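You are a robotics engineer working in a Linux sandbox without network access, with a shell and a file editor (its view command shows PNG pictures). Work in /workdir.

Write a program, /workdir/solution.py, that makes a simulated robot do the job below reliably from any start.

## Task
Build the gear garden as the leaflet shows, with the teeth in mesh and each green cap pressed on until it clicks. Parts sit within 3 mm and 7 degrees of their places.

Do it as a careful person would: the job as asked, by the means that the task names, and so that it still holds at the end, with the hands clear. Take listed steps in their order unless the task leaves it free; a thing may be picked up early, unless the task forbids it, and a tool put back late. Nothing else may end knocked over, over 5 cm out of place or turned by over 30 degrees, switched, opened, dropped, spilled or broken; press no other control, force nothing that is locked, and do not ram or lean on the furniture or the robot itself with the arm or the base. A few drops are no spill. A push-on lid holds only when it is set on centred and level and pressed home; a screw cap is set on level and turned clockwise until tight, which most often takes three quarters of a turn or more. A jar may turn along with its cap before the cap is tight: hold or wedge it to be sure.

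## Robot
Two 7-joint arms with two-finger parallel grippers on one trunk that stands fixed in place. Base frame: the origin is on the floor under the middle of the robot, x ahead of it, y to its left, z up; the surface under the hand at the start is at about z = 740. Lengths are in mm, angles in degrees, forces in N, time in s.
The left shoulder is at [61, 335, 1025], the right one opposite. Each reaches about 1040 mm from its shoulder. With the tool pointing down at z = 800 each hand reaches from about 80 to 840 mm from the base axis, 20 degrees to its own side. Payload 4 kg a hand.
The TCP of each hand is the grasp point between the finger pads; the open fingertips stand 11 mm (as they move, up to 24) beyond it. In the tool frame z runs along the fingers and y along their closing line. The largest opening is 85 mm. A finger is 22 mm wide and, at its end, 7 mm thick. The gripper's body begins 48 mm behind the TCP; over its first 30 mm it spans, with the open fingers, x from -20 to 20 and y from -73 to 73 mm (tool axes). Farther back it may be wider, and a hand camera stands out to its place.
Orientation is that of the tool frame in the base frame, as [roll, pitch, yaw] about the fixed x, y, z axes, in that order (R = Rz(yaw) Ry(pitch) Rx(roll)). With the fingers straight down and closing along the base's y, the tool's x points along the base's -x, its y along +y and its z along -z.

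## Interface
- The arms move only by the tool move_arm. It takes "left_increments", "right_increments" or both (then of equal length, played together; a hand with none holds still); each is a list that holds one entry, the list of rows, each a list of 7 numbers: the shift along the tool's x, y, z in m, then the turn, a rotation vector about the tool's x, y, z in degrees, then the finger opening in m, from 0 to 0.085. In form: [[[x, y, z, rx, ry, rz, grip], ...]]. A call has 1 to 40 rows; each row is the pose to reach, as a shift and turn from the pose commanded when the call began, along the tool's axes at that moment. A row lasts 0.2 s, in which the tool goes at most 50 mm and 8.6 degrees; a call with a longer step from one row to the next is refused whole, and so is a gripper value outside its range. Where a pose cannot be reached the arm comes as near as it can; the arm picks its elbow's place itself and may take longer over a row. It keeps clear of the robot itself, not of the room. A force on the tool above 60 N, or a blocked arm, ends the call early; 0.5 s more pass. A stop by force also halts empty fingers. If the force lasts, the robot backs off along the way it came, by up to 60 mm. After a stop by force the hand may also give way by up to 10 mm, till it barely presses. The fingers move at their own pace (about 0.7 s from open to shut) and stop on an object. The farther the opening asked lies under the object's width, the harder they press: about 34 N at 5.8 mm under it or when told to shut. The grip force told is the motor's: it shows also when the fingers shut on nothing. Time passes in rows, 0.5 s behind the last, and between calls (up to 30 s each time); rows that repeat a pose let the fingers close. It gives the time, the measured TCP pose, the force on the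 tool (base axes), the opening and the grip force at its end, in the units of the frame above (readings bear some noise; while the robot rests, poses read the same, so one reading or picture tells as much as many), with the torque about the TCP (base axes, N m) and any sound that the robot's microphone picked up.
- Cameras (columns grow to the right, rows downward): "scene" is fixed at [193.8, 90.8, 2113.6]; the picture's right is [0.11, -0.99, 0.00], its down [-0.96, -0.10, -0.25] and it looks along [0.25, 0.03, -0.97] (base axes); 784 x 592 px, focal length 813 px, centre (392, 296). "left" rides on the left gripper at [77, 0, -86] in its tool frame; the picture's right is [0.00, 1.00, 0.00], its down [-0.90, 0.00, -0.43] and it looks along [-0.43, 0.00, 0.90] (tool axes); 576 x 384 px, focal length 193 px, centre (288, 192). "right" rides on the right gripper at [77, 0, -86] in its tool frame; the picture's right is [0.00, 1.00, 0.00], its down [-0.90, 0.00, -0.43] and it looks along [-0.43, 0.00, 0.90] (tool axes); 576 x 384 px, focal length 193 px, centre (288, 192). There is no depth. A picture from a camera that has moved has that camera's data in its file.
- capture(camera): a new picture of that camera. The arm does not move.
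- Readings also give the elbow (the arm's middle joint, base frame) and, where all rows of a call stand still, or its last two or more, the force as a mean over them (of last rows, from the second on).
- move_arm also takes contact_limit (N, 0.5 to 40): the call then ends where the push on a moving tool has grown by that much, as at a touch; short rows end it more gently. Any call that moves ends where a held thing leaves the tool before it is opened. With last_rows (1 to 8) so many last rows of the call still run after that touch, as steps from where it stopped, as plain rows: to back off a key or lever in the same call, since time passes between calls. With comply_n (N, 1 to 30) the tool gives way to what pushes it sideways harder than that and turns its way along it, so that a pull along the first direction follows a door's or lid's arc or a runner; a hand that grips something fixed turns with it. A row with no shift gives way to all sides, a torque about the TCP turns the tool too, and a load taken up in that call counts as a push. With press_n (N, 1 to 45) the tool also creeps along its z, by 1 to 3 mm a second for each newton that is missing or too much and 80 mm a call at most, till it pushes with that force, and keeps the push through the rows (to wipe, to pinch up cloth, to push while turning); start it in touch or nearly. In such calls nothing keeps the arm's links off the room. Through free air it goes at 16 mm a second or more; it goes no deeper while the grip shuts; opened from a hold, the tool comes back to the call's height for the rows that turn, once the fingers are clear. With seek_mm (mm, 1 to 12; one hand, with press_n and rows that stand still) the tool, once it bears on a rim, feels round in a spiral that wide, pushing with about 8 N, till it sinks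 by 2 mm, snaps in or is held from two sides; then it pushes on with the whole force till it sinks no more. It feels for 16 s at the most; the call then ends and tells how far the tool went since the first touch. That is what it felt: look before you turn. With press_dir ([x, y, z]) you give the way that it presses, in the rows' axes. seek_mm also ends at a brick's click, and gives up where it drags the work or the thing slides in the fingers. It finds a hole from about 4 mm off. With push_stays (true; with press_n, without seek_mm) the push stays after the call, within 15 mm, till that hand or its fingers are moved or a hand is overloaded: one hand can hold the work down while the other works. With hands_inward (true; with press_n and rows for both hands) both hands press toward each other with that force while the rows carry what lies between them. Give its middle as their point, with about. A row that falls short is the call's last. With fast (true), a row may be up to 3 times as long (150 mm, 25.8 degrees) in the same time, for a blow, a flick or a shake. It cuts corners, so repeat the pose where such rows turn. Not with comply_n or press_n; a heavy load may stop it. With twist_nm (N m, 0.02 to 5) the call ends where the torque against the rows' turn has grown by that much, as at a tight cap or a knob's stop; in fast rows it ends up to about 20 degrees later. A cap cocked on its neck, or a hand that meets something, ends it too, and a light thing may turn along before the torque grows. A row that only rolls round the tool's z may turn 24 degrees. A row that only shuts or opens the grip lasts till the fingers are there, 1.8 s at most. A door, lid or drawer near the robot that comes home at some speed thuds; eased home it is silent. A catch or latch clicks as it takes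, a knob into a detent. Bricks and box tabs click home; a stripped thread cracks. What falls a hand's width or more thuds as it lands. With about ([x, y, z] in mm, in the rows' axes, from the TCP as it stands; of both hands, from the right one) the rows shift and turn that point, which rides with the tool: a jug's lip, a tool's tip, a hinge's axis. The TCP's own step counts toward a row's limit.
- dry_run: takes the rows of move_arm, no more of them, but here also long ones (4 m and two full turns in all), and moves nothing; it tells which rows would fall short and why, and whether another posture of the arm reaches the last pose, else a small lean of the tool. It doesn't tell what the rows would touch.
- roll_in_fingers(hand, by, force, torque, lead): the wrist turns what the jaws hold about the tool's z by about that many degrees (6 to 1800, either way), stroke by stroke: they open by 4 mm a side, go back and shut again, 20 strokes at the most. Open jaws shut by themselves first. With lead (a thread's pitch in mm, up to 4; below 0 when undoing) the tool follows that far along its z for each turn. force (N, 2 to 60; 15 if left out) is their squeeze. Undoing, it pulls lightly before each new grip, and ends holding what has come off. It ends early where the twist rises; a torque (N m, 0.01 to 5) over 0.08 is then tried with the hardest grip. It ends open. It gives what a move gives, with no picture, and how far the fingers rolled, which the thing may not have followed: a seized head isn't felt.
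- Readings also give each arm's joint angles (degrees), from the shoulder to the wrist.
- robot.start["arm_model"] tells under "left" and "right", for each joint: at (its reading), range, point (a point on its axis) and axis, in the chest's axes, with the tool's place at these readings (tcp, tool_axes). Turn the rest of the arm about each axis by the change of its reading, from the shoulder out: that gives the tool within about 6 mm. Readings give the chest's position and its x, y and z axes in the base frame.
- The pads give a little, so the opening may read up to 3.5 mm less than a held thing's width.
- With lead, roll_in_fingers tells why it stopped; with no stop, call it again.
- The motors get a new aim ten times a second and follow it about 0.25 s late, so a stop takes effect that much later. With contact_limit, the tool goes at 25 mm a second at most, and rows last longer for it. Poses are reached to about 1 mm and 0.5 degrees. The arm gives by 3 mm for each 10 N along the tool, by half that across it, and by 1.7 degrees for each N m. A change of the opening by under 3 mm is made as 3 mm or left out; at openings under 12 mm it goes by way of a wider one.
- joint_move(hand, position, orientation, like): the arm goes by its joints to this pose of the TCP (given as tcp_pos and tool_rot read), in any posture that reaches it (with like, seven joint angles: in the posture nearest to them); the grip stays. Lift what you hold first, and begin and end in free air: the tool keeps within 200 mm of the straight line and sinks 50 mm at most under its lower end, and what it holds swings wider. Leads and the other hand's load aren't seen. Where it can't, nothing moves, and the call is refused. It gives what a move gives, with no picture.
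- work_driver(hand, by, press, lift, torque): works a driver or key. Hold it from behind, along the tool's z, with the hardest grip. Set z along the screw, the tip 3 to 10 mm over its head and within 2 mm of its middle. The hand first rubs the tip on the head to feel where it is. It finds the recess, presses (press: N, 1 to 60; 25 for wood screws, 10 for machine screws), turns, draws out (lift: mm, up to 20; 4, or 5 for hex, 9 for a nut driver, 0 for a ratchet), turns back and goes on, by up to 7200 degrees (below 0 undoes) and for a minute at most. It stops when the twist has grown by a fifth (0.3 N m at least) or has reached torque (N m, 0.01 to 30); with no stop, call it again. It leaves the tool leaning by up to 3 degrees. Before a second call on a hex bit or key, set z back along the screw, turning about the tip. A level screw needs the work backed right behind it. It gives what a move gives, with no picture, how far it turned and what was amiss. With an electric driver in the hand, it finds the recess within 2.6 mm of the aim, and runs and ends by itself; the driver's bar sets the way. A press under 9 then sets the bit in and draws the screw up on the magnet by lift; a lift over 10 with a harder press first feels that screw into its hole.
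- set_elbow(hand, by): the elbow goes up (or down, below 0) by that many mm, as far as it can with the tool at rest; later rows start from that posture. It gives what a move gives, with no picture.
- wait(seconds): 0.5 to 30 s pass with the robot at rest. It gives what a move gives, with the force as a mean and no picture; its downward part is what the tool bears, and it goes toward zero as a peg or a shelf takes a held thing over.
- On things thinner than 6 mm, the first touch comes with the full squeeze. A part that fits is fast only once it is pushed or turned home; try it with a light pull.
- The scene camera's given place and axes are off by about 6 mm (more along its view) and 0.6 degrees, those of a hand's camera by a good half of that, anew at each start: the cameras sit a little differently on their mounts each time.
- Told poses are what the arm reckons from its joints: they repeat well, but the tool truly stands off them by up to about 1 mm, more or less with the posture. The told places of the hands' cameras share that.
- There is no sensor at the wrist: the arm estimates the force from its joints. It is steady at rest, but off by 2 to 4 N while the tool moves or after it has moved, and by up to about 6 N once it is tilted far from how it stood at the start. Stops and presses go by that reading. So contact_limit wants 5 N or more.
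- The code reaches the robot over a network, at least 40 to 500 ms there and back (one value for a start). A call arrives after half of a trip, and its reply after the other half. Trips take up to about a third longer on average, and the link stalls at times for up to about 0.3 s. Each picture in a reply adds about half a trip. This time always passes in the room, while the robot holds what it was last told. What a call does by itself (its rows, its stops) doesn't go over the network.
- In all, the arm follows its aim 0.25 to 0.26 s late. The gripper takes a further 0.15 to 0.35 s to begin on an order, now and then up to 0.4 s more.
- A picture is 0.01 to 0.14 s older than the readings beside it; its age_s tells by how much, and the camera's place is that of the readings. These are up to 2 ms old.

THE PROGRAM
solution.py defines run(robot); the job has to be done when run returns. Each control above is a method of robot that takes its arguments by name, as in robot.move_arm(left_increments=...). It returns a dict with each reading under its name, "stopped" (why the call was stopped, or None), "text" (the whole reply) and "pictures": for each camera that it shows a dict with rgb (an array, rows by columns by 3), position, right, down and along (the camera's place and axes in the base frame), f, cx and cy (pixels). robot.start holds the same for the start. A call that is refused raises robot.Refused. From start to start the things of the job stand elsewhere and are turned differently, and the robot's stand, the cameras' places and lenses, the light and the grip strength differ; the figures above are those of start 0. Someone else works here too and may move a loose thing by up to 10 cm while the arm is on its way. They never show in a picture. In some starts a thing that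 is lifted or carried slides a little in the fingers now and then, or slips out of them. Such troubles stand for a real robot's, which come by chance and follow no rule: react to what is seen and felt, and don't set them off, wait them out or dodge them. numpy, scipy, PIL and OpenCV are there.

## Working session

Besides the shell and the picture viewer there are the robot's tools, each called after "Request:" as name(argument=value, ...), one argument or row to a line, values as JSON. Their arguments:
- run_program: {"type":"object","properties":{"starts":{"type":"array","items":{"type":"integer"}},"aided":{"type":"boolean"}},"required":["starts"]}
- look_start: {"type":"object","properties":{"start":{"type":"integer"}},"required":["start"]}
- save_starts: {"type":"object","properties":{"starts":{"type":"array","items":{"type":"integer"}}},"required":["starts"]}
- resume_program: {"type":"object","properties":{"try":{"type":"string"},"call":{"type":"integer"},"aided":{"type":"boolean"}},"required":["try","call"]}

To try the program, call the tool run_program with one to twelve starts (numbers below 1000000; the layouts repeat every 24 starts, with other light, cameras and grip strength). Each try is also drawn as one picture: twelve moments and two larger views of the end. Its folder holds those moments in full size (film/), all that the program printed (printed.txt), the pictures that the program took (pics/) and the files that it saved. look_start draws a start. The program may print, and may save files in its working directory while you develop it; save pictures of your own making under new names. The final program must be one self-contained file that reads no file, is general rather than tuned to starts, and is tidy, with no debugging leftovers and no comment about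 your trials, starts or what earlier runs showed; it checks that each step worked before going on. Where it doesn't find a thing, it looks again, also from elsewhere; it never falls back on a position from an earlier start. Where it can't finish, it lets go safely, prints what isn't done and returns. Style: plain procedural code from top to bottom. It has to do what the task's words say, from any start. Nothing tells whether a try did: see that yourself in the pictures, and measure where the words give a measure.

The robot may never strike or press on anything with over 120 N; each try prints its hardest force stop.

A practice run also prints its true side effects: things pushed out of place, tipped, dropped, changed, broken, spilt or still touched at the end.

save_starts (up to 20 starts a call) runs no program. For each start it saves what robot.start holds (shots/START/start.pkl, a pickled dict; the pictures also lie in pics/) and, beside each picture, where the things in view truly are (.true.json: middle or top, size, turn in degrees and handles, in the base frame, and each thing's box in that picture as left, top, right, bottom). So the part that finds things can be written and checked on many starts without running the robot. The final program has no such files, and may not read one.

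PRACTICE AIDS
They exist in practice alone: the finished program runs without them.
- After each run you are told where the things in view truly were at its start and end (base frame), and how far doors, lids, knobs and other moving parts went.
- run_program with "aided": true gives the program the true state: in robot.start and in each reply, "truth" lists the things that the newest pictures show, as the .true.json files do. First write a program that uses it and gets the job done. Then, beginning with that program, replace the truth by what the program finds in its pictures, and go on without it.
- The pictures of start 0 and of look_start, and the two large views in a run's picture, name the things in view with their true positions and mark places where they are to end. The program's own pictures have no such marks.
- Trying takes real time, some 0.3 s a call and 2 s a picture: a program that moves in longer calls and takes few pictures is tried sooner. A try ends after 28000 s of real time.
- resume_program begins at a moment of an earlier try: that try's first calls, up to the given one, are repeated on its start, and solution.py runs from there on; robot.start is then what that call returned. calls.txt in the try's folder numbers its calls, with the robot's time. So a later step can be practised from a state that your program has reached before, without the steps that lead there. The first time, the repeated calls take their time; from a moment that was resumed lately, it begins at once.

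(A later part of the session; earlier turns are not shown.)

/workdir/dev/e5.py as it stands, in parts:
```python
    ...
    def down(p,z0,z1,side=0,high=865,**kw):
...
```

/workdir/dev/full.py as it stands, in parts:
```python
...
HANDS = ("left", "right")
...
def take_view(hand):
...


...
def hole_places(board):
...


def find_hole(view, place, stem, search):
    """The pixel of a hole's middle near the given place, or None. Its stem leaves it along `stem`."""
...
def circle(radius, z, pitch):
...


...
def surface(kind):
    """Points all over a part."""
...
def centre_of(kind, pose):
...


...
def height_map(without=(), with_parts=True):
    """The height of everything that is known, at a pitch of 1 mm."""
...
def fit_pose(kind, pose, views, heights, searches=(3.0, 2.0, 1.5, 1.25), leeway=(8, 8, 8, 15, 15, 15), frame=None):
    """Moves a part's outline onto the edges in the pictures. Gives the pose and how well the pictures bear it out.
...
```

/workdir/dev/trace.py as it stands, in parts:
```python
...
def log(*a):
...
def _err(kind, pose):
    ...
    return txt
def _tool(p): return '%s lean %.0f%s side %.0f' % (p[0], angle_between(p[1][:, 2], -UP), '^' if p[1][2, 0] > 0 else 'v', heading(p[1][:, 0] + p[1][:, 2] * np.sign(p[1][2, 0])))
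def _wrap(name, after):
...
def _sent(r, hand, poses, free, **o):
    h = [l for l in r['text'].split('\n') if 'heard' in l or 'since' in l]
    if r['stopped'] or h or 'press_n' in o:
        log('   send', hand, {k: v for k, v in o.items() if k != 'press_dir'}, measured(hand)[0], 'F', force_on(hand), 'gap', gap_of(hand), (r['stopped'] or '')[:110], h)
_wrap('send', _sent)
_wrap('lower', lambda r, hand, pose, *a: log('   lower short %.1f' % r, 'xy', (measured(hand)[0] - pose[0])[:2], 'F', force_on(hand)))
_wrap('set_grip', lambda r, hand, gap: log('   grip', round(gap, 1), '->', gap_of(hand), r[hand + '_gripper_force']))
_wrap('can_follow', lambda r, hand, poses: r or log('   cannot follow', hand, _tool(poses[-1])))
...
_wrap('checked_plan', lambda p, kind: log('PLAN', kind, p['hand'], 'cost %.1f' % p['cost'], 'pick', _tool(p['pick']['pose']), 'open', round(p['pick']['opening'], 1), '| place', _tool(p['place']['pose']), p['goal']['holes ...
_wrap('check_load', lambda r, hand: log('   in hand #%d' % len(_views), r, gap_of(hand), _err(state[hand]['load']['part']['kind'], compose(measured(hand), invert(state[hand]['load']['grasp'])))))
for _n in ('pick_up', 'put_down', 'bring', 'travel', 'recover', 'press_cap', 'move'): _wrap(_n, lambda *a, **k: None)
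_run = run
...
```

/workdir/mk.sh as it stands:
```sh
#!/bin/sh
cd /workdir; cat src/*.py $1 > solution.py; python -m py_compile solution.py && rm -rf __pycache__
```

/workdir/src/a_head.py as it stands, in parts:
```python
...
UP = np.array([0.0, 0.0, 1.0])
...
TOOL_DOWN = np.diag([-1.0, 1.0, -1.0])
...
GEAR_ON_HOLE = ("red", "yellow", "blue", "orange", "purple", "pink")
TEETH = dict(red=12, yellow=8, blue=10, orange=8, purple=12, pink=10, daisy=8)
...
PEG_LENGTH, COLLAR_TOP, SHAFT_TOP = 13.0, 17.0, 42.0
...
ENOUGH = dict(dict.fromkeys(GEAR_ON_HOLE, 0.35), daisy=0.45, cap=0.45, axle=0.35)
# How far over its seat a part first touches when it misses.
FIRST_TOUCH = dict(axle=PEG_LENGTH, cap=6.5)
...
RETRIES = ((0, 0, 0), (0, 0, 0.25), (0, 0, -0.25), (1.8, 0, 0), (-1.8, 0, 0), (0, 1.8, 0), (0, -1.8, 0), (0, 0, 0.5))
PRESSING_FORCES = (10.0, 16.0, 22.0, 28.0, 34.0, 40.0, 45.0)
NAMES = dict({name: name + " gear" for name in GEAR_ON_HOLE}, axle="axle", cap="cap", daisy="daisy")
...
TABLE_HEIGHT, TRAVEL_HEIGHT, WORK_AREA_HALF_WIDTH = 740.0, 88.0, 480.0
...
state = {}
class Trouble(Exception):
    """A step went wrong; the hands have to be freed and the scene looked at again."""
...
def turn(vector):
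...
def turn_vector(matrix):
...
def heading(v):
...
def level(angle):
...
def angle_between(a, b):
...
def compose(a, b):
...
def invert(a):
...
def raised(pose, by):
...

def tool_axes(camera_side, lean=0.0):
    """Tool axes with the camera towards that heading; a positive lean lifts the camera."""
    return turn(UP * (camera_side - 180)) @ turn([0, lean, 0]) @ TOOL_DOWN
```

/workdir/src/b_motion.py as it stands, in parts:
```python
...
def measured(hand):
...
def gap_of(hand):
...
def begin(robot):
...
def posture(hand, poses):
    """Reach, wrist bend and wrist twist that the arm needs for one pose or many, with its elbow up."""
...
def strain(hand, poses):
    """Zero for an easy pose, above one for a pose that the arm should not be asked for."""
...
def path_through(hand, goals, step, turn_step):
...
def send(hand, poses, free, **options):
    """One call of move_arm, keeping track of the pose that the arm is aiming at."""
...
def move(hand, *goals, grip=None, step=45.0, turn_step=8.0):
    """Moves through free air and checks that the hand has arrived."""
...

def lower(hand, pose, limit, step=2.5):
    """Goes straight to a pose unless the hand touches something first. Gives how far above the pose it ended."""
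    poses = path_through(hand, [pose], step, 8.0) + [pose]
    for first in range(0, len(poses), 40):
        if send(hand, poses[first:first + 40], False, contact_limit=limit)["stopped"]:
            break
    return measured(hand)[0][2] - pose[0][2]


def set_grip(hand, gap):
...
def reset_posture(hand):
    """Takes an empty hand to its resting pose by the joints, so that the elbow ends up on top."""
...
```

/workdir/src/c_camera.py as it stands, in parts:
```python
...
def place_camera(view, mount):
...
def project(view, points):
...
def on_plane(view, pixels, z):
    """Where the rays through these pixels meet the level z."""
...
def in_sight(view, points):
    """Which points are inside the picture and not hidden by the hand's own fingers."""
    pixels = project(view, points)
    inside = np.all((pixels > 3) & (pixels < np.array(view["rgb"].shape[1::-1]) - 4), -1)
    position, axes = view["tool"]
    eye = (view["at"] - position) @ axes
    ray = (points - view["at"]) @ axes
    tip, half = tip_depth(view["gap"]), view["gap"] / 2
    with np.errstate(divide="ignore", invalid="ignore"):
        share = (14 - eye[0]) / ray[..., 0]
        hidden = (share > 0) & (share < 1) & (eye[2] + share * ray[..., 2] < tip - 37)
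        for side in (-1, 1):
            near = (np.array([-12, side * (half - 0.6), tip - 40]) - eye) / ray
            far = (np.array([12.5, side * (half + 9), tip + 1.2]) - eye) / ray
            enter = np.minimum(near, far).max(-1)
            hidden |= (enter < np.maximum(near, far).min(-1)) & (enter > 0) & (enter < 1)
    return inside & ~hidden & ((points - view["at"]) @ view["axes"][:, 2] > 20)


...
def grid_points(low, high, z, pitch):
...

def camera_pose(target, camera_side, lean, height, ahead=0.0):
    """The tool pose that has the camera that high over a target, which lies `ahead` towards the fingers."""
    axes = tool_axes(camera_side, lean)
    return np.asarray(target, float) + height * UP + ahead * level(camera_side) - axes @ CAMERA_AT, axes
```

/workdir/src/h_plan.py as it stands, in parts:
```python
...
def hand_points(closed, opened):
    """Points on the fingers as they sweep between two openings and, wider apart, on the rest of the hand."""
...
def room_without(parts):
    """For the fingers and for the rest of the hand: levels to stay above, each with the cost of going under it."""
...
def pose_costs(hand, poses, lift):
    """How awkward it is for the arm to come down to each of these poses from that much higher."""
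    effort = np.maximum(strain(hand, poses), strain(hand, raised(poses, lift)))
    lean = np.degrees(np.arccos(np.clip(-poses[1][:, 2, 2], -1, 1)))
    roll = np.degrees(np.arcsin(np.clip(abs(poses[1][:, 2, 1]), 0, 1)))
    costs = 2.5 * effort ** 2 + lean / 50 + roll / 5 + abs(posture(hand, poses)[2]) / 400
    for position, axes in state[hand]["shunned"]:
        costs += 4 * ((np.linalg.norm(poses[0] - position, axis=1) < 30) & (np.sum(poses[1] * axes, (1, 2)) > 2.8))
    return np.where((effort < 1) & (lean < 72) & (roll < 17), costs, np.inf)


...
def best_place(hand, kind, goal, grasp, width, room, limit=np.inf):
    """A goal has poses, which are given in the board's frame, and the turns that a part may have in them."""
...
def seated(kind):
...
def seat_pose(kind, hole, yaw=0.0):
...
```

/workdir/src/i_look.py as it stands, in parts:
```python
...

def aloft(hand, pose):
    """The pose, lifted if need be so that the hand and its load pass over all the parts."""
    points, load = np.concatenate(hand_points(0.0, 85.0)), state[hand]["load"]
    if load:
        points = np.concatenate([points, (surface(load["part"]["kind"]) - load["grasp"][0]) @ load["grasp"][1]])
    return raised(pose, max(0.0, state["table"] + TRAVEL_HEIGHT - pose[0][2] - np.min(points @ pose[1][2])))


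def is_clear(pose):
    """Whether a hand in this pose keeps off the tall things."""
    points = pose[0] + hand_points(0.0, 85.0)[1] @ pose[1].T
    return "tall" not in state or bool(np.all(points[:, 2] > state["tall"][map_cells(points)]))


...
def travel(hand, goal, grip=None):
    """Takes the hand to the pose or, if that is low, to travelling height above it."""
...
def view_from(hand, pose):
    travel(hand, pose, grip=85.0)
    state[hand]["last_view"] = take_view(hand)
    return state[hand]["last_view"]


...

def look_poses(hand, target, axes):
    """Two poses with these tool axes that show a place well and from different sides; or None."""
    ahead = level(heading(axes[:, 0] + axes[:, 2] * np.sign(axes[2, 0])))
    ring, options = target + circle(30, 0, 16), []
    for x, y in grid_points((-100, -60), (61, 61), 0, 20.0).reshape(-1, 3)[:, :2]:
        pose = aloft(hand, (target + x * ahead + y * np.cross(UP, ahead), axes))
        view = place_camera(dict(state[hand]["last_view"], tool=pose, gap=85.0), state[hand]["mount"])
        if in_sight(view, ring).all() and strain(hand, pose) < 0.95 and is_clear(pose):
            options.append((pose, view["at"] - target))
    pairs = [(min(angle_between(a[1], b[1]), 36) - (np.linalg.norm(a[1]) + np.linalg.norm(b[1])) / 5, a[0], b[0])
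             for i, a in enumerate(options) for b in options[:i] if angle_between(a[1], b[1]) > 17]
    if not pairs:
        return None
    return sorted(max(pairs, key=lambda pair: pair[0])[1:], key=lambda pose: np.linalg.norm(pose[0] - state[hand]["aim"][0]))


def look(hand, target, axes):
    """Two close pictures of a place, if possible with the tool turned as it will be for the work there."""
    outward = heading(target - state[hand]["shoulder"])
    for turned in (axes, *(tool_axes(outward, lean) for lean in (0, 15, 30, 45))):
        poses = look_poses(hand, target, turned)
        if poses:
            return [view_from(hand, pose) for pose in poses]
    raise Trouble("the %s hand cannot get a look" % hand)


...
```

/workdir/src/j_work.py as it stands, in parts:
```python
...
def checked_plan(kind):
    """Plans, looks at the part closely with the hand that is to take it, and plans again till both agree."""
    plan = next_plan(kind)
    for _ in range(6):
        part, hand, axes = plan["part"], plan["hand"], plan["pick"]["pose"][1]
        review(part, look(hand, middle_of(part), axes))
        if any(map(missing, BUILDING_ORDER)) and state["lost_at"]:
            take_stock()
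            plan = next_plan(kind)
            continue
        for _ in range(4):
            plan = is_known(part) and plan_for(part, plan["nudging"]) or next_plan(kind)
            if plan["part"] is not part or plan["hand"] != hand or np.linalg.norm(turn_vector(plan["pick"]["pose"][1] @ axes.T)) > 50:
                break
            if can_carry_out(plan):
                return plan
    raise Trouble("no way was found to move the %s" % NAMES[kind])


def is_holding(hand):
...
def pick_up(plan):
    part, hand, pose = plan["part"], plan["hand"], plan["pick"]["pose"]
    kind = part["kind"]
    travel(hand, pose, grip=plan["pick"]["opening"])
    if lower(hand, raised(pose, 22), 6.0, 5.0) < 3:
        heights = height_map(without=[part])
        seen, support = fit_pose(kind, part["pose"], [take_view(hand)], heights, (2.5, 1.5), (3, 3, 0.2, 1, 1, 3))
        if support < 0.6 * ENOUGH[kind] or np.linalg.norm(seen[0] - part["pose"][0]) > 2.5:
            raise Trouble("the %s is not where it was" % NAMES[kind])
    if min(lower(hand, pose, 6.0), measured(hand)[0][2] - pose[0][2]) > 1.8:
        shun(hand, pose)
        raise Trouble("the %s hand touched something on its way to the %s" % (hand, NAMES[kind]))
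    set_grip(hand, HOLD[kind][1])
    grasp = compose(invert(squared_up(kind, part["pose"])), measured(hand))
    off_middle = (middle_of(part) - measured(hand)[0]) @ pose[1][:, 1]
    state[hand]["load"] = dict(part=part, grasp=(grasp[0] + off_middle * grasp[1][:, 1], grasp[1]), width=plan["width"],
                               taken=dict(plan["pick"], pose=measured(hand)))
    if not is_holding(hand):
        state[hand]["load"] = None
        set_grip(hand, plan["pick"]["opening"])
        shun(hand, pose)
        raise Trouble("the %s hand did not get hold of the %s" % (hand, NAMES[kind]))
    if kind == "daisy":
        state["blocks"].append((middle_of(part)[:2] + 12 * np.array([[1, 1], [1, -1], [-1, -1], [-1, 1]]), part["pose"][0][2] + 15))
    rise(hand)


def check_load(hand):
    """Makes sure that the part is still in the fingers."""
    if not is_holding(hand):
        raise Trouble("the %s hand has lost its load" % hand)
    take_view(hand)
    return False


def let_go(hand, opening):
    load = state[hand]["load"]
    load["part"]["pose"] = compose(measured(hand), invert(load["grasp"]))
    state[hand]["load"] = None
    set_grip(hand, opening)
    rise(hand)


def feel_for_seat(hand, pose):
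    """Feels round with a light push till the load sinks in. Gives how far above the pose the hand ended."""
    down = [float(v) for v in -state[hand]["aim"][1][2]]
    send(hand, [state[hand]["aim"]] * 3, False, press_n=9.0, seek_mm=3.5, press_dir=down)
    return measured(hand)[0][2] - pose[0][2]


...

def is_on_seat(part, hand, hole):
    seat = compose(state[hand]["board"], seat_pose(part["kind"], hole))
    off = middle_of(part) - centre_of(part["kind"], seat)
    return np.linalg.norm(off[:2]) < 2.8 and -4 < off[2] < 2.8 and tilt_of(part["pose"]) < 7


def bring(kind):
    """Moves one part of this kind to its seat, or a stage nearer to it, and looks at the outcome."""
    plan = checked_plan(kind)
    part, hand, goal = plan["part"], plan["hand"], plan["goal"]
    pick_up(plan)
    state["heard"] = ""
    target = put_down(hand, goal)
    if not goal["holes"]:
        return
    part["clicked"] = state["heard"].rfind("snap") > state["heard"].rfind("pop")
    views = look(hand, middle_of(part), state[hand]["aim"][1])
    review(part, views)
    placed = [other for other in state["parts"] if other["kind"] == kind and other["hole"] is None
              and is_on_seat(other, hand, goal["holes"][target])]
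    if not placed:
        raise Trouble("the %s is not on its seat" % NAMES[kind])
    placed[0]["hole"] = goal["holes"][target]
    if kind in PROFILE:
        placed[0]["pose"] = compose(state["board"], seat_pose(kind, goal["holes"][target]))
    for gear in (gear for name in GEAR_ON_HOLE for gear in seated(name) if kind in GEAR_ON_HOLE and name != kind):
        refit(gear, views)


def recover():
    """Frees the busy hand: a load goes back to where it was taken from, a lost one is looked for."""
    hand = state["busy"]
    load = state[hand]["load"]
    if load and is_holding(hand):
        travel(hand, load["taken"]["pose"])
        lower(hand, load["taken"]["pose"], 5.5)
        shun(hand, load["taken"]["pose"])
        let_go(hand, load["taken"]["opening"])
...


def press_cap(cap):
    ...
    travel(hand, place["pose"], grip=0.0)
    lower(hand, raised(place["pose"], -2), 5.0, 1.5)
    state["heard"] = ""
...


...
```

View /workdir/dev/m.png

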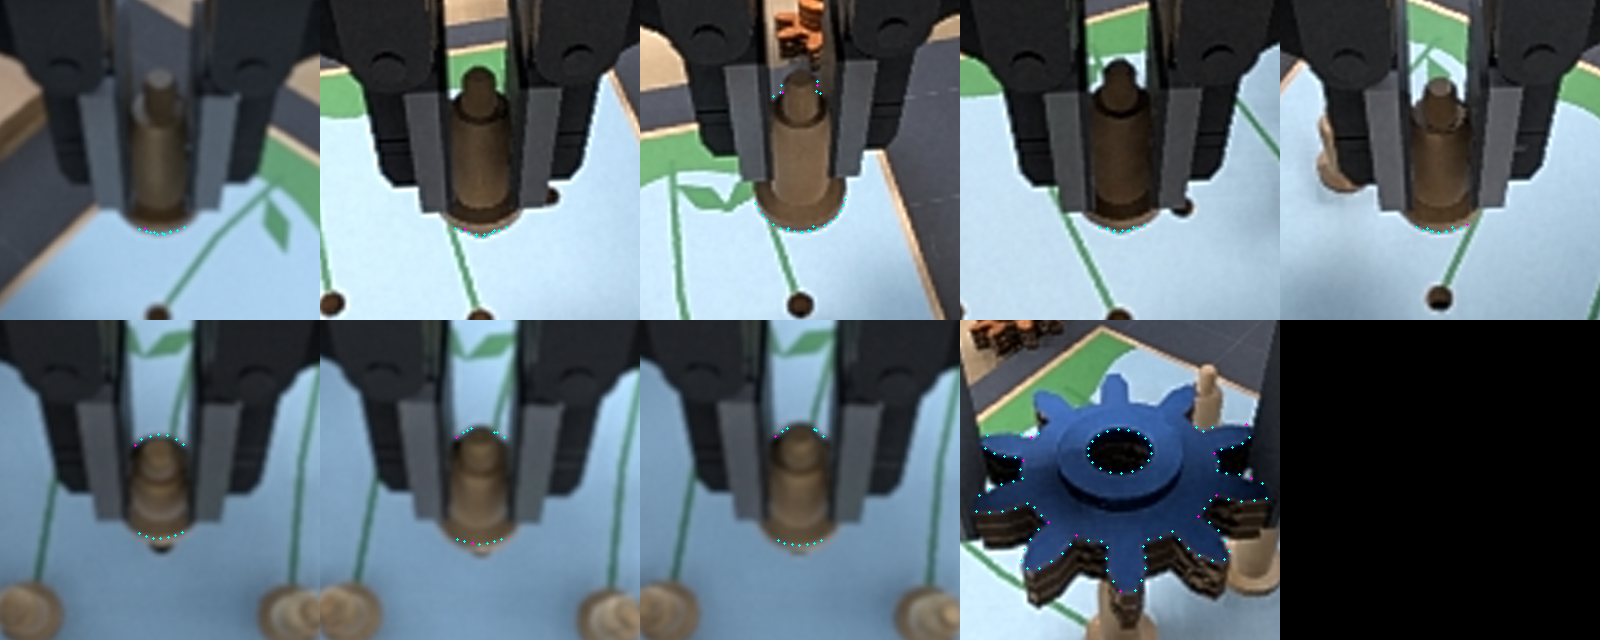

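```bash
cd /workdir && python - <<'E'
p='src/c_camera.py'; s=open(p).read()
s=s.replace('''        hidden = (share > 0) & (share < 1) & (eye[2] + share * ray[..., 2] < tip - 37)
''','''        between = abs(eye[1] + share * ray[..., 1]) < min(half - 0.6, 12)
        hidden = (share > 0) & (share < 1) & (eye[2] + share * ray[..., 2] < np.where(between, -42, tip - 37))
''')
open(p,'w').write(s)

p='src/b_motion.py'; s=open(p).read()
s=s.replace('''def lower(hand, pose, limit, step=2.5):
    """Goes straight to a pose unless the hand touches something first. Gives how far above the pose it ended."""
    poses = path_through(hand, [pose], step, 8.0) + [pose]''','''def lower(hand, pose, step=2.5, by_way_of=()):
    """Goes to a pose unless the hand touches something first. Gives how far above the pose it ended."""
    poses = path_through(hand, [*by_way_of, pose], step, 4.0) + [pose]''')
s=s.replace("False, contact_limit=limit)","False, contact_limit=TOUCH)")
open(p,'w').write(s)

p='src/a_head.py'; s=open(p).read()
a=s.index('# How far over its seat'); b=s.index('PRESSING_FORCES')
s=s[:a]+'''# How far over its seat a part stops at the least when it misses.
LEAST_MISS = dict(dict.fromkeys(GEAR_ON_HOLE, 10.0), axle=PEG_LENGTH, daisy=8.0, cap=6.5)
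# What to try after a miss: shifts along and across the finger pads or, on a neighbour's teeth, turns in teeth.
SHIFTS = ((1.5, 0), (-1.5, 0), (0.75, 1.3), (-0.75, -1.3), (0.75, -1.3), (-0.75, 1.3), (3, 0), (-3, 0),
          (2.25, 1.3), (-2.25, -1.3), (2.25, -1.3), (-2.25, 1.3), (0, 2.6), (0, -2.6))
TOOTH_TURNS = (0.22, -0.22, 0.44, -0.44)
TOUCH = 5.5
'''+s[b:]
open(p,'w').write(s)

p='src/h_plan.py'; s=open(p).read()
s=s.replace('''    costs = 2.5 * effort ** 2 + lean / 50 + roll / 5 + abs(posture(hand, poses)[2]) / 400
''','''    change = np.sqrt(np.maximum(3 - np.sum(poses[1] * state[hand]["aim"][1], (1, 2)), 0))
    costs = 2.5 * effort ** 2 + lean / 50 + roll / 5 + abs(posture(hand, poses)[2]) / 400 + change / 6
''')
open(p,'w').write(s)

p='src/i_look.py'; s=open(p).read()
a=s.index('def look_poses('); b=s.index('def look(')
s=s[:a]+'''def viewpoints(hand, target, axes):
    """Poses with these tool axes from which the camera sees a place, each with the way from the place to the camera."""
    ahead, load = level(camera_side(axes)), state[hand]["load"]
    ring, options = target + circle(12 if load else 30, 0, 12), []
    for x, y in grid_points((-100, -60), (61, 61), 0, 20.0).reshape(-1, 3)[:, :2]:
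        pose = aloft(hand, (target + x * ahead + y * np.cross(UP, ahead), axes))
        view = place_camera(dict(state[hand]["last_view"], tool=pose, gap=gap_of(hand) if load else 85.0), state[hand]["mount"])
        if in_sight(view, ring).all() and strain(hand, pose) < 0.97 and is_clear(pose):
            if not load or np.linalg.norm(project(view, load_points(hand, pose))[:, None] - project(view, ring), axis=-1).min() > 6:
                options.append((pose, view["at"] - target))
    return options


def look_poses(hand, target, axes):
    """Two poses with these tool axes that show a place well and from different sides; or None."""
    options = viewpoints(hand, target, axes)
    pairs = [(min(angle_between(a[1], b[1]), 36) - (np.linalg.norm(a[1]) + np.linalg.norm(b[1])) / 5, a[0], b[0])
             for i, a in enumerate(options) for b in options[:i] if angle_between(a[1], b[1]) > 17]
    if not pairs:
        return None
    return sorted(max(pairs, key=lambda pair: pair[0])[1:], key=lambda pose: np.linalg.norm(pose[0] - state[hand]["aim"][0]))


'''+s[b:]
a=s.index('def aloft('); b=s.index('def is_clear(')
s=s[:a]+'''def load_points(hand, pose):
    """Points on the hand's load if the hand were in that pose."""
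    load = state[hand]["load"]
    position, axes = compose(pose, invert(load["grasp"]))
    return position + surface(load["part"]["kind"])[::11] @ axes.T


def aloft(hand, pose):
    """The pose, lifted if need be so that the hand and its load pass over all the parts."""
    lowest = pose[0][2] + min(np.min(points @ pose[1][2]) for points in hand_points(0.0, 85.0))
    if state[hand]["load"]:
        lowest = min(lowest, load_points(hand, pose)[:, 2].min())
    return raised(pose, max(0.0, state["table"] + TRAVEL_HEIGHT - lowest))


'''+s[b:]
s=s.replace('''    travel(hand, pose, grip=85.0)
    state[hand]["last_view"]''','''    travel(hand, pose, grip=None if state[hand]["load"] else 85.0)
    state[hand]["last_view"]''')
open(p,'w').write(s)

p='src/a_head.py'; s=open(p).read()
s=s.replace('''def tool_axes(camera_side, lean=0.0):
    """Tool axes with the camera towards that heading; a positive lean lifts the camera."""
    return turn(UP * (camera_side - 180)) @ turn([0, lean, 0]) @ TOOL_DOWN
''','''def tool_axes(side, lean=0.0):
    """Tool axes with the camera towards that heading; a positive lean lifts the camera."""
    return turn(UP * (side - 180)) @ turn([0, lean, 0]) @ TOOL_DOWN


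def camera_side(axes):
    return heading(np.cross(UP, axes[:, 1]))
''')
open(p,'w').write(s)
p='src/c_camera.py'; s=open(p).read()
s=s.replace('def camera_pose(target, camera_side, lean','def camera_pose(target, side, lean').replace('tool_axes(camera_side, lean)','tool_axes(side, lean)').replace('level(camera_side)','level(side)')
open(p,'w').write(s)

p='src/j_work.py'; s=open(p).read()
s=s.replace('''    for _ in range(6):
        part, hand, axes''','''    for looks in range(6):
        part, hand, axes''')
s=s.replace('''            if plan["part"] is not part or plan["hand"] != hand or np.linalg.norm(turn_vector(plan["pick"]["pose"][1] @ axes.T)) > 50:
''','''            turned = np.linalg.norm(turn_vector(plan["pick"]["pose"][1] @ axes.T))
            if plan["part"] is not part or plan["hand"] != hand or (turned > 50 and not looks):
''')
s=s.replace("lower(hand, raised(pose, 22), 6.0, 5.0) < 3","lower(hand, raised(pose, 22), 5.0) < 3")
s=s.replace("min(lower(hand, pose, 6.0), measured(hand)[0][2] - pose[0][2]) > 1.8","lower(hand, pose) > 1.8")
s=s.replace('lower(hand, load["taken"]["pose"], 5.5)','lower(hand, load["taken"]["pose"])')
s=s.replace('lower(hand, raised(place["pose"], -2), 5.0, 1.5)','lower(hand, raised(place["pose"], -2), 1.5)')
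a=s.index('def check_load('); b=s.index('def let_go(')
s=s[:a]+'''def check_load(hand, view):
    """Sees how the part lies in the fingers now."""
    load = state[hand]["load"]
    kind = load["part"]["kind"]
    if not is_holding(hand):
        raise Trouble("the %s hand has lost its load" % hand)
    pose = compose(view["tool"], invert(load["grasp"]))
    pose, support = fit_pose(kind, pose, [view], None, leeway=(1.5, 0.3, 1.5, 0.5, 4, 4), frame=view["tool"][1])
    if support > ENOUGH[kind]:
        load["grasp"] = compose(invert(pose), view["tool"])


def seat_offset(hand, kind, hole, view):
    """How far the seat lies off its reckoned place, as the arm sees it in its present posture."""
    board = state[hand]["board"]
    if kind == "axle":
        place = hole_places(board)[hole]
        pixel = find_hole(view, place, -board[1][:, 0], 4)
        return None if pixel is None else on_plane(view, pixel, place[2]) - place
    pose = compose(board, seat_pose("axle", hole))
    heights = height_map(without=seated("axle") + [state[hand]["load"]["part"]])
    seen, support = fit_pose("axle", pose, [view], heights, leeway=(2, 2, 0.01, 0.01, 0.01, 0.01))
    return seen[0] - pose[0] if support > ENOUGH["axle"] else None


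'''+s[b:]
a=s.index('def feel_for_seat('); b=s.index('def is_on_seat(')
s=s[:a]+'''def line_up(hand, goal, room):
    """Looks at the load and at its seat, and gives the place to which the hand has to come down."""
    load = state[hand]["load"]
    kind = load["part"]["kind"]
    place = best_place(hand, kind, goal, load["grasp"], load["width"], room)
    if place:
        target = compose(state[hand]["board"], goal["poses"][place["target"]])[0]
        options = viewpoints(hand, target + UP * LEAST_MISS[kind], place["pose"][1]) if goal["holes"] else []
        pose = min(options, key=lambda option: angle_between(option[1], UP) + np.linalg.norm(option[0][0] - target) / 8,
                   default=[place["pose"]])[0]
        view = view_from(hand, pose)
        check_load(hand, view)
        hole = goal["holes"] and goal["holes"][place["target"]]
        goal = dict(goal, poses=[goal["poses"][place["target"]]])
        place = best_place(hand, kind, goal, load["grasp"], load["width"], room)
    if not place:
        raise Trouble("there is no way to set the %s down" % NAMES[kind])
    offset = seat_offset(hand, kind, hole, view) if options else None
    return dict(place, hole=hole, pose=place["pose"] if offset is None else (place["pose"][0] + offset, place["pose"][1]))


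def work_in(hand, pose):
    """Lowers the load onto its seat, with light touches here and there if it misses; tells whether it went on."""
    load = state[hand]["load"]
    kind, foot = load["part"]["kind"], compose(pose, invert(load["grasp"]))[0]
    side, shifts, turns = camera_side(pose[1]), list(SHIFTS), list(TOOTH_TURNS)
    short, shift, spin = lower(hand, pose), np.zeros(3), np.eye(3)
    while short > max(3.3, LEAST_MISS[kind] - 5) and is_holding(hand):
        on_teeth = kind in GEAR_ON_HOLE and short < 17
        if not (turns if on_teeth else shifts):
            return False
        if on_teeth:
            spin = turn(UP * turns.pop(0) * 360 / TEETH[kind])
        else:
            shift = turn(UP * side) @ [*shifts.pop(0), 0]
        goal, clear = (foot + shift + spin @ (pose[0] - foot), spin @ pose[1]), max(short, LEAST_MISS[kind]) + 3
        short = lower(hand, goal, 2.0, [raised(state[hand]["aim"], clear - short), raised(goal, clear)])
    return is_holding(hand)


def put_down(hand, goal):
    """Sets the load at the goal and lets go; gives the hole that it went to, if any."""
    kind = state[hand]["load"]["part"]["kind"]
    room = room_without([state[hand]["load"]["part"]])
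    for _ in range(2):
        place = line_up(hand, goal, room)
        travel(hand, place["pose"])
        if work_in(hand, raised(place["pose"], 0.3)) if goal["holes"] else lower(hand, raised(place["pose"], -0.7)) < 8:
            if state["reply"]["stopped"]:
                send(hand, [raised(state[hand]["aim"], 1.0)] * 2, False)
            let_go(hand, place["opening"])
            return place["hole"]
    raise Trouble("the %s would not go on its place" % NAMES[kind])


'''+s[b:]
s=s.replace('''    target = put_down(hand, goal)
    if not goal["holes"]:
        return''','''    hole = put_down(hand, goal)
    if hole is None:
        return''').replace('goal["holes"][target]','hole')
open(p,'w').write(s)

p='dev/trace.py'; s=open(p).read()
a=s.index("_wrap('check_load'"); b=s.index("for _n in (")
s=s[:a]+'''_check = check_load
def check_load(hand, view):
    l = state[hand]['load']; k = l['part']['kind']; a = compose(view['tool'], invert(l['grasp'])); _check(hand, view); b = compose(view['tool'], invert(l['grasp'])); R = view['tool'][1]
    _views[-1]['by'] = 'check_load'
    log('   in hand #%d' % len(_views), gap_of(hand), _err(k, a), '| moved', (centre_of(k, b) - centre_of(k, a)) @ R, turn_vector(b[1] @ a[1].T) @ R)
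_wrap('seat_offset', lambda r, hand, kind, hole, view: log('   seat', hole, 'offset', r))
'''+s[b:]
s=s.replace("_wrap('lower', lambda r, hand, pose, *a: log(","_wrap('lower', lambda r, hand, pose, *a: (abs(r) > 1 or np.abs(measured(hand)[0] - pose[0]).max() > 1 or state[hand]['load']) and log(")
s=s.replace("if r['stopped'] or h or 'press_n' in o:","if (r['stopped'] and 'as much as was asked' not in r['stopped']) or h or 'press_n' in o:")
s=s.replace("_wrap('set_grip', lambda r, hand, gap: log(","_wrap('set_grip', lambda r, hand, gap: r[hand + '_gripper_force'] > .4 and log(")
s=s.replace("heading(p[1][:, 0] + p[1][:, 2] * np.sign(p[1][2, 0]))","camera_side(p[1])")
open(p,'w').write(s)
E
cd dev && python - <<'E'
from common import *
for s,l in ((0,0),(40,30),(-120,-30),(170,70)): print(camera_side(tool_axes(s,l)))
E
cd ..; ./mk.sh dev/trace.py
```

```text
7.016709298534876e-15
40.00000000000001
-120.00000000000001
170.0
```

Request:
run_program(
  starts=[6,0],
  aided=true,
)

```text
start 6: the program ran to its end; ended at 1054 s after 687 calls; force stops 0; side effects: none; picture: runs/016_start6/film.png
truly, at the start (base frame, mm): wooden axle middle [495.0, -78.0, 774.0], turned 11.0 degrees; red gear middle [596.0, 482.0, 770.0], turned -79.0 degrees; wooden axle middle [428.0, -68.0, 765.0], turned 131.0 degrees; yellow gear middle [741.0, 359.0, 761.0], turned 142.0 degrees; wooden axle middle [484.0, -145.0, 774.0], turned 163.0 degrees; blue gear middle [416.0, 462.0, 748.0], turned 57.0 degrees; wooden axle middle [736.0, 45.0, 774.0], turned -46.0 degrees; orange gear middle [453.0, 310.0, 757.0], turned 150.0 degrees; wooden axle middle [669.0, -9.0, 774.0], turned -51.0 degrees; purple gear middle [750.0, 505.0, 761.0], turned 171.0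 degrees; wooden axle middle [624.0, -154.0, 774.0], turned 153.0 degrees; pink gear middle [631.0, 380.0, 761.0], turned -5.0 degrees; daisy disc middle [763.0, -95.0, 765.0], turned -90.0 degrees; axle cap middle [734.0, 102.0, 757.0], turned -86.0 degrees; axle cap middle [692.0, -155.0, 757.0], turned 46.0 degrees; axle cap middle [640.0, -56.0, 757.0], turned 128.0 degrees
truly, at the end (base frame, mm): wooden axle middle [585.0, 268.0, 783.0], turned 6.0 degrees; red gear middle [586.0, 268.0, 796.0], turned -99.0 degrees; wooden axle middle [638.0, 157.0, 783.0], turned 127.0 degrees; yellow gear middle [624.0, 235.0, 787.0], turned 69.0 degrees; wooden axle middle [624.0, 235.0, 783.0], turned 163.0 degrees; blue gear middle [608.0, 193.0, 783.0], turned -20.0 degrees; wooden axle middle [608.0, 193.0, 783.0], turned -59.0 degrees; orange gear middle [638.0, 157.0, 787.0], turned 160.0 degrees; wooden axle middle [616.0, 111.0, 783.0], turned 2.0 degrees; purple gear middle [616.0, 110.0, 787.0], turned -163.0 degrees; wooden axle middle [590.0, 62.0, 783.0], turned 165.0 degrees; pink gear middle [591.0, 62.0, 787.0], turned -84.0 degrees; daisy disc middle [762.0, -95.0, 765.0], turned -90.0 degrees; axle cap middle [734.0, 102.0, 757.0], turned -86.0 degrees; axle cap middle [692.0, -155.0, 757.0], turned 46.0 degrees; axle cap middle [640.0, -56.0, 757.0], turned 128.0 degrees
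Trying again: the right hand did not get hold of the daisy
Trying again: the right hand did not get hold of the daisy
Trying again: the right hand did not get hold of the daisy
Trying again: the right hand did not get hold of the daisy
Trying again: the right hand did not get hold of the daisy
Trying again: the right hand did not get hold of the daisy
Trying again: the right hand did not get hold of the daisy
Trying again: the right hand did not get hold of the daisy
Trying again: the daisy is not on its seat
Not done: daisy (1 not in place), cap (6 not in place)

start 0: the program ran to its end; ended at 399 s after 296 calls; force stops 0; side effects: none; picture: runs/016_start0/film.png
truly, at the start (base frame, mm): wooden axle middle [415.0, -84.0, 748.0], turned 11.0 degrees; red gear middle [631.0, 475.0, 770.0], turned -90.0 degrees; wooden axle middle [441.0, -70.0, 748.0], turned 175.0 degrees; yellow gear middle [638.0, 364.0, 761.0], turned 35.0 degrees; wooden axle middle [525.0, -5.0, 774.0], turned 16.0 degrees; blue gear middle [464.0, 420.0, 756.0], turned 54.0 degrees; wooden axle middle [704.0, -128.0, 774.0], turned -110.0 degrees; orange gear middle [366.0, 160.0, 752.0], turned -141.0 degrees; wooden axle middle [485.0, -193.0, 774.0], turned 83.0 degrees; purple gear middle [763.0, 398.0, 761.0], turned 103.0 degrees; wooden axle middle [628.0, -105.0, 757.0], turned 54.0 degrees; pink gear middle [773.0, 232.0, 761.0], turned -117.0 degrees; daisy disc middle [763.0, -95.0, 765.0], turned -90.0 degrees; axle cap middle [713.0, 37.0, 757.0], turned -146.0 degrees; axle cap middle [690.0, -59.0, 757.0], turned -36.0 degrees; axle cap middle [750.0, 53.0, 757.0], turned -85.0 degrees
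truly, at the end (base frame, mm): wooden axle middle [616.0, 111.0, 783.0], turned -46.0 degrees; red gear middle [631.0, 475.0, 770.0], turned -90.0 degrees; wooden axle middle [608.0, 193.0, 783.0], turned 96.0 degrees; yellow gear middle [638.0, 364.0, 761.0], turned 35.0 degrees; wooden axle middle [638.0, 157.0, 783.0], turned -59.0 degrees; blue gear middle [464.0, 420.0, 756.0], turned 54.0 degrees; wooden axle middle [590.0, 61.0, 783.0], turned -83.0 degrees; orange gear middle [366.0, 160.0, 752.0], turned -141.0 degrees; wooden axle middle [585.0, 268.0, 783.0], turned 91.0 degrees; purple gear middle [763.0, 398.0, 761.0], turned 103.0 degrees; wooden axle middle [624.0, 236.0, 783.0], turned -90.0 degrees; pink gear middle [773.0, 232.0, 761.0], turned -117.0 degrees; daisy disc middle [763.0, -95.0, 765.0], turned -90.0 degrees; axle cap middle [713.0, 37.0, 757.0], turned -146.0 degrees; axle cap middle [690.0, -59.0, 757.0], turned -36.0 degrees; axle cap middle [750.0, 53.0, 757.0], turned -85.0 degrees
Trying again: no blue gear was found that can be taken
Trying again: no blue gear was found that can be taken
Trying again: no blue gear was found that can be taken
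Trying again: no blue gear was found that can be taken
Trying again: no blue gear was found that can be taken
Trying again: no blue gear was found that can be taken
Trying again: no blue gear was found that can be taken
Trying again: no blue gear was found that can be taken
Trying again: no blue gear was found that can be taken
Not done: blue gear (1 not in place), yellow gear (1 not in place), red gear (1 not in place), orange gear (1 not in place), purple gear (1 not in place), pink gear (1 not in place), daisy (1 not in place), cap (6 not in place)
```

```bash
cd /workdir; sed -n '24,200p' runs/016_start0/log.txt | cut -c1-190 | grep -v TROUBLE; echo; grep -n "blue" runs/016_start0/log.txt | head -3 | cut -c1-200
```

```text
  137  139    refit #39 True 0.52 axle [415.6 -84.4 748.8] t98 h84 err [ 0.6 -0.4  0.8] t99
  140  143    refit #41 True 0.50 axle [441.5 -70.  748.4] t99 h90 err [0.5 0.  0.4] t99
  147  150    refit #43 True 0.75 axle [ 627.8 -105.   758.3] t101 h10 err [-0.2  0.   1.3] t100
  147  155 PLAN axle right cost 4.6 pick [ 637.  -103.3  778.5] lean 11v side 10 open 21.8 | place [ 380.  -190.   769.2] lean 10v side 90 None 
  158  161    grip 0.0 -> 11.5 34.1
  163  167    in hand #45 11.5 axle [ 380.  -199.1  837. ] t100 h90 err [-0.  -0.1  1. ] t99 | moved [0.3 0.  0.5] [ 0.   2.2 -0. ]
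  172  175    lower short 0.7 xy [0.1 0.2] F [ 0.7 -0.1  0.1]
  179  181    refit #47 True 0.56 axle [ 380.  -199.2  748.5] t99 h90 err [-0.  -0.2  0.5] t100
  179  182 PLAN axle right cost 6.2 pick [ 380.1 -179.9  767. ] lean 39v side 90 open 21.8 | place [628.  214.8 799.8] lean 60^ side 100 1 
  189  189    grip 0.0 -> 11.5 33.6
  194  195    in hand #49 11.5 axle [670.7 203.9 852. ] t0 h13 err [ 0.7 -0.1  0. ] t1 | moved [ 0.1 -0.   0.2] [0.  0.9 0.3]
  194  195    seat 1 offset [-0.6 -0.3  0. ]
  202  201    lower short -0.1 xy [0.2 0.2] F [-0.6  0.1  0.1]
  208  206    refit #51 True 0.75 axle [623.8 235.7 782.4] t0 h-95 err [-0.2 -0.3 -0.6] t0
  214  211    refit #53 True 0.57 axle [441.5 -69.8 749. ] t98 h90 err [0.5 0.2 1. ] t99
  214  212 PLAN axle right cost 11.3 pick [441.5 -52.1 769. ] lean 33v side 90 open 18.2 | place [587.6 200.2 798.4] lean 65^ side -20 2 
  224  218    grip 0.0 -> 12.1 34.1
  230  223    in hand #55 12.1 axle [540.5 174.9 853.9] t0 h-103 err [-0.5 -0.1 -0.1] t2 | moved [0.2 0.  0.2] [ 0.  -0.3  0.9]
  230  223    seat 2 offset [-0.5  0.   0. ]
  237  229    lower short -0.2 xy [0.3 0.1] F [-1.4 -2.7  1. ]
  243  233    refit #57 True 0.74 axle [608.9 192.9 782.6] t0 h160 err [ 0.9 -0.1 -0.4] t0
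  250  238    refit #59 True 0.53 axle [416.  -84.1 749.3] t100 h83 err [ 1.  -0.1  0.3] t100
  250  239 PLAN axle right cost 6.3 pick [418.1 -66.1 767.1] lean 35v side 83 open 21.8 | place [623.5  91.7 798.4] lean 65^ side 110 4 
  259  244    grip 0.0 -> 12.1 34.1
  265  249    in hand #61 12.1 axle [580.   34.8 852.8] t0 h-120 err [ 1.  -0.2  0.8] t1 | moved [0.4 0.  0.5] [0.  2.  0.3]
  265  249    seat 4 offset [-0.  -0.6  0. ]
  272  255    lower short -0.2 xy [ 0.3 -0.2] F [1.4 0.9 0.1]
  279  260    refit #63 True 0.71 axle [616.4 110.8 782.6] t0 h-51 err [ 0.4 -0.2 -0.4] t0
  294  270    refit #65 True 0.70 axle [ 484.  -193.4  773.9] t0 h123 err [-1.  -0.4 -0.1] t0
  294  270 PLAN axle left cost 0.8 pick [ 484.  -193.4  792.9] lean 0v side -17 open 21.8 | place [584.8 267.5 801.9] lean 0v side -10 0 
  299  272    lower short -0.6 xy [-1.1 -0.6] F [ 1.4 -1.2  0. ]
  303  275    grip 0.0 -> 11.5 33.9
  308  280    in hand #67 11.5 axle [507.1 281.2 852.1] t0 h123 err [ 0.1 -0.8  0.1] t0 | moved [0.  0.  0.3] [-0.  -1.8 -0.1]
  308  280    seat 0 offset [ 0.1 -0.2  0. ]
  316  287    lower short 0.1 xy [-0.2  0.3] F [-1.7 -1.  -0.2]
  322  291    refit #69 True 0.76 axle [585.2 267.6 782.7] t0 h30 err [ 0.2 -0.4 -0.3] t0
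  330  297    refit #71 True 0.81 axle [ 704.3 -127.8  775.4] t0 h-77 err [0.3 0.2 1.4] t0
  330  297 PLAN axle right cost 0.9 pick [ 704.3 -127.8  794.4] lean 0v side 3 open 21.8 | place [590.2  61.9 802.5] lean 0v side 20 5 
  339  302    grip 0.0 -> 12.1 33.9
  343  305    in hand #73 12.1 axle [520.1  21.7 852.3] t0 h-15 err [0.1 0.7 1.3] t1 | moved [0.4 0.  0.4] [ 0.  -1.2  0. ]
  343  305    seat 5 offset [0.1 0.  0. ]
  350  311    lower short 0.3 xy [ 0.  -0.3] F [ 0.1 -0.4  1.9]
  357  315    refit #75 True 0.73 axle [590.2  61.3 783.1] t0 h65 err [0.2 0.3 0.1] t0
  365  321    refit #77 True 0.83 axle [524.6  -5.5 774.9] t0 h114 err [-0.4 -0.5  0.9] t0
  365  321 PLAN axle left cost 1.0 pick [524.6  -5.5 793.9] lean 0v side -6 open 21.8 | place [637.5 156.2 801.9] lean 0v side -80 3 
  374  326    grip 0.0 -> 12.1 33.9
  379  330    in hand #79 12.1 axle [623.3 236.2 852.7] t0 h119 err [ 0.3 -1.8  0.7] t0 | moved [ 0.2 -0.   0.2] [-0.  -0.9 -0. ]
  379  330    seat 3 offset [ 0.2 -0.1  0. ]
  386  335    lower short 0.5 xy [0.2 0.4] F [-0.2  0.3  0.8]
  393  340    refit #81 True 0.73 axle [637.4 156.2 782.4] t0 h-131 err [-0.6 -0.8 -0.6] t0
  399  344 end

6:  107  121   found 0.62 blue [464.8 419.5 755.9] t19 h17 err [ 0.8 -0.5 -0.1] t18 yaw -0.6
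74:  393  340 TROUBLE in checked_plan no blue gear was found that can be taken
75:  393  340 TROUBLE in checked_plan no blue gear was found that can be taken
```

```bash
cd /workdir && awk '$1>400' runs/016_start6/log.txt | cut -c1-190 | grep -v "refit.*True" | head -90
```

```text
  402  331    lower short 1.1 xy [ 0.3 -0.1] F [ 2.1  2.4 -1. ]
  422  344 PLAN blue left cost 5.3 pick [417.7 462.3 762.5] lean 5v side 21 open 66.0 | place [608.5 190.4 798. ] lean 5v side -50 2 
  433  350    grip 53.5 -> 55.9 17.6
  439  354    in hand #79 55.9 blue [566.  262.  837.8] t0 h-60 err [-0.  -1.  -0.2] t0 yaw 0.2 | moved [-0.2 -0.  -0.1] [-0.1 -0.1 -0.3]
  439  354    seat 2 offset [ 0.3 -0.3 -0. ]
  446  360    lower short -0.1 xy [-0.3 -0. ] F [ 1.5 -0.4  2.2]
  476  380 PLAN yellow left cost 4.1 pick [741.  358.6 785.3] lean 0^ side 147 open 34.0 | place [623.2 234.9 812.6] lean 0^ side -105 1 
  494  389    grip 22.5 -> 23.1 1.8
  499  394    in hand #89 23.1 yellow [602.2 157.4 840.3] t0 h-65 err [-0.8 -1.6 -1.7] t0 yaw 0.1 | moved [ 0.  -0.  -0.3] [ 0. -0. -0.]
  499  394    seat 1 offset [-0.4 -0.7 -0. ]
  506  400    lower short -0.7 xy [-0.1 -0.2] F [ 1.6 -0.1  0.9]
  518  410 PLAN red left cost 1.7 pick [595.4 481.4 786.8] lean 0v side 81 open 34.0 | place [584.1 267.8 812.6] lean 0^ side 62 0 
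  528  415    grip 22.5 -> 23.6 2.2
  533  419    in hand #95 23.6 red [547.6 197.  840.1] t0 h-98 err [-0.4 -1.   0.1] t0 yaw 0.1 | moved [ 0.2 -0.   0.3] [ 0.  -0.  -0.2]
  533  419    seat 0 offset [ 0.2 -0.3 -0. ]
  541  426    lower short 0.3 xy [0.9 0.1] F [ 0.7 -0.1  1.5]
  555  436 PLAN orange left cost 4.7 pick [451.2 309.6 785.3] lean 1^ side -4 open 34.0 | place [643.3 157.1 814.6] lean 15v side 5 3 
  565  441    grip 22.5 -> 23.1 1.9
  570  445    in hand #101 23.1 orange [551.7 149.3 840.8] t0 h25 err [-0.3 -0.7  0.8] t0 yaw -0.8 | moved [-0.1 -0.  -0. ] [-0.   0.1 -0.5]
  570  445    seat 3 offset [ 0.2  0.4 -0. ]
  577  451    lower short 0.1 xy [ 0.5 -0.4] F [-0.4 -0.6  1.6]
  590  460 PLAN purple left cost 2.6 pick [747.5 504.2 787.8] lean 5^ side 11 open 34.0 | place [614.9 108.4 813.5] lean 5^ side 67 4 
  601  465    grip 22.5 -> 23.6 1.8
  606  470    in hand #107 23.6 purple [569.8  74.5 839.3] t0 h47 err [-1.2 -0.5  0.3] t0 yaw -0.3 | moved [0.2 0.  0.5] [-0.   0.3 -0. ]
  606  470    seat 4 offset [-0.5 -0.2 -0. ]
  614  476    lower short -0.2 xy [ 0.4 -0.1] F [1.2 0.7 1.2]
  626  486 PLAN pink left cost 1.7 pick [630.3 379.5 786.6] lean 0v side 25 open 34.0 | place [589.6  61.  812.6] lean 0v side 56 5 
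  637  491    grip 22.5 -> 23.1 2.1
  642  496    in hand #113 23.1 pink [538.7 123.9 840.5] t0 h-82 err [-1.3 -1.1 -0.5] t0 yaw 0.1 | moved [ 0.1 -0.   0.2] [ 0.  -0.3  0. ]
  642  496    seat 5 offset [-1.1 -0.6 -0. ]
  650  504    lower short 0.3 xy [0.1 0.2] F [ 0.4 -0.6  1.3]
  668  517 PLAN daisy right cost 6.6 pick [757.2 -93.  784.3] lean 15^ side -23 open 53.0 | place [607.7 185.8 814.1] lean 15^ side 88 2 
  681  523 TROUBLE in pick_up the right hand did not get hold of the daisy
  690  530 PLAN daisy right cost 6.8 pick [ 760.5 -100.5  784. ] lean 15^ side 67 open 53.0 | place [607.7 185.8 814.1] lean 15^ side 88 2 
  703  536 TROUBLE in pick_up the right hand did not get hold of the daisy
  716  544 PLAN daisy right cost 7.1 pick [ 760.4 -100.9  784.5] lean 15v side -113 open 53.0 | place [607.7 185.8 814.1] lean 15v side -92 2 
  731  553 TROUBLE in pick_up the right hand did not get hold of the daisy
  747  564 PLAN daisy right cost 7.5 pick [757.  -93.  785.1] lean 15v side 157 open 53.0 | place [607.7 185.8 814.1] lean 15v side -92 2 
  761  572 TROUBLE in pick_up the right hand did not get hold of the daisy
  773  579 PLAN daisy right cost 10.6 pick [757.1 -93.4 784.1] lean 15^ side -23 open 53.0 | place [607.7 185.8 814.1] lean 15^ side 88 2 
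  787  586 TROUBLE in pick_up the right hand did not get hold of the daisy
  796  593 PLAN daisy right cost 10.7 pick [ 760.4 -101.5  785. ] lean 15^ side 67 open 53.0 | place [607.7 185.8 814.1] lean 15^ side 88 2 
  809  600 TROUBLE in pick_up the right hand did not get hold of the daisy
  823  609 PLAN daisy right cost 11.0 pick [ 759.8 -101.8  785.8] lean 15v side -113 open 53.0 | place [607.7 185.8 814.1] lean 15v side -92 2 
  837  616 TROUBLE in pick_up the right hand did not get hold of the daisy
  853  626 PLAN daisy right cost 11.6 pick [756.7 -93.4 784.6] lean 15v side 158 open 53.0 | place [607.7 185.8 814.1] lean 15v side -92 2 
  867  634 TROUBLE in pick_up the right hand did not get hold of the daisy
  879  642 PLAN daisy right cost 14.5 pick [756.2 -93.5 784.3] lean 15^ side -22 open 53.0 | place [607.7 185.8 814.1] lean 15^ side 88 2 
  897  652    in hand #143 42.0 daisy [606.9 157.6 834.4] t0 h110 | moved [0. 0. 0.] [0. 0. 0.]
  897  652    seat 2 offset None
  903  655    lower short -0.0 xy [0.3 0.1] F [ 1.8 -0.7  0.1]
  910  660    refit #145 False 0.82 daisy [608.2 191.6 794.6] t0 h110
  910  661 find_parts 2 views, to #145 missing {'daisy': 1}
  910  661 TROUBLE in bring the daisy is not on its seat
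  928  676 find_parts 5 views, to #150 missing {'daisy': 1}
  990  720 find_parts 20 views, to #170 missing {'daisy': 1}
 1044  762 find_parts 19 views, to #189 missing {'daisy': 1}
 1054  767 end
```

```bash
cd /workdir && cat > dev/e8.py <<'E'

def run(robot):
    np.set_printoptions(precision=1,suppress=True,linewidth=220)
    begin(robot); state['table']=740.
    for h in HANDS: reset_posture(h)
    h='right'; c=np.array([763,-95,761.])
    def at(side,z,lean=15):
        R=tool_axes(side,lean); return (c+[0,0,z]-22*R[:,2],R)
    for name,side in (('two',22.5),('one',0)):
        move(h,raised(at(side,1),60),grip=56); move(h,at(side,1)); o=[]
        for a in (46,44.5,43,41.5,40.5,39.5,38,36,33,28)[:10 if name=='two' else 7]:
            state['heard']=''; r=set_grip(h,a); o.append('%.1f>%.1f %.1fN%s'%(a,r[h+'_finger_gap'],r[h+'_gripper_force'],state['heard']))
            big=r[h+'_gripper_force']>25 or state['heard']; set_grip(h,54)
            if big: break
        print(name,' | '.join(o)); move(h,raised(at(side,1),60))
        if name=='two':
            v=take_view(h); cv2.imwrite('d.png',cv2.resize(v['rgb'][100:300,188:388,::-1],None,fx=4,fy=4,interpolation=cv2.INTER_CUBIC))
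E
./mk.sh dev/e8.py
```

```text
(no output)
```

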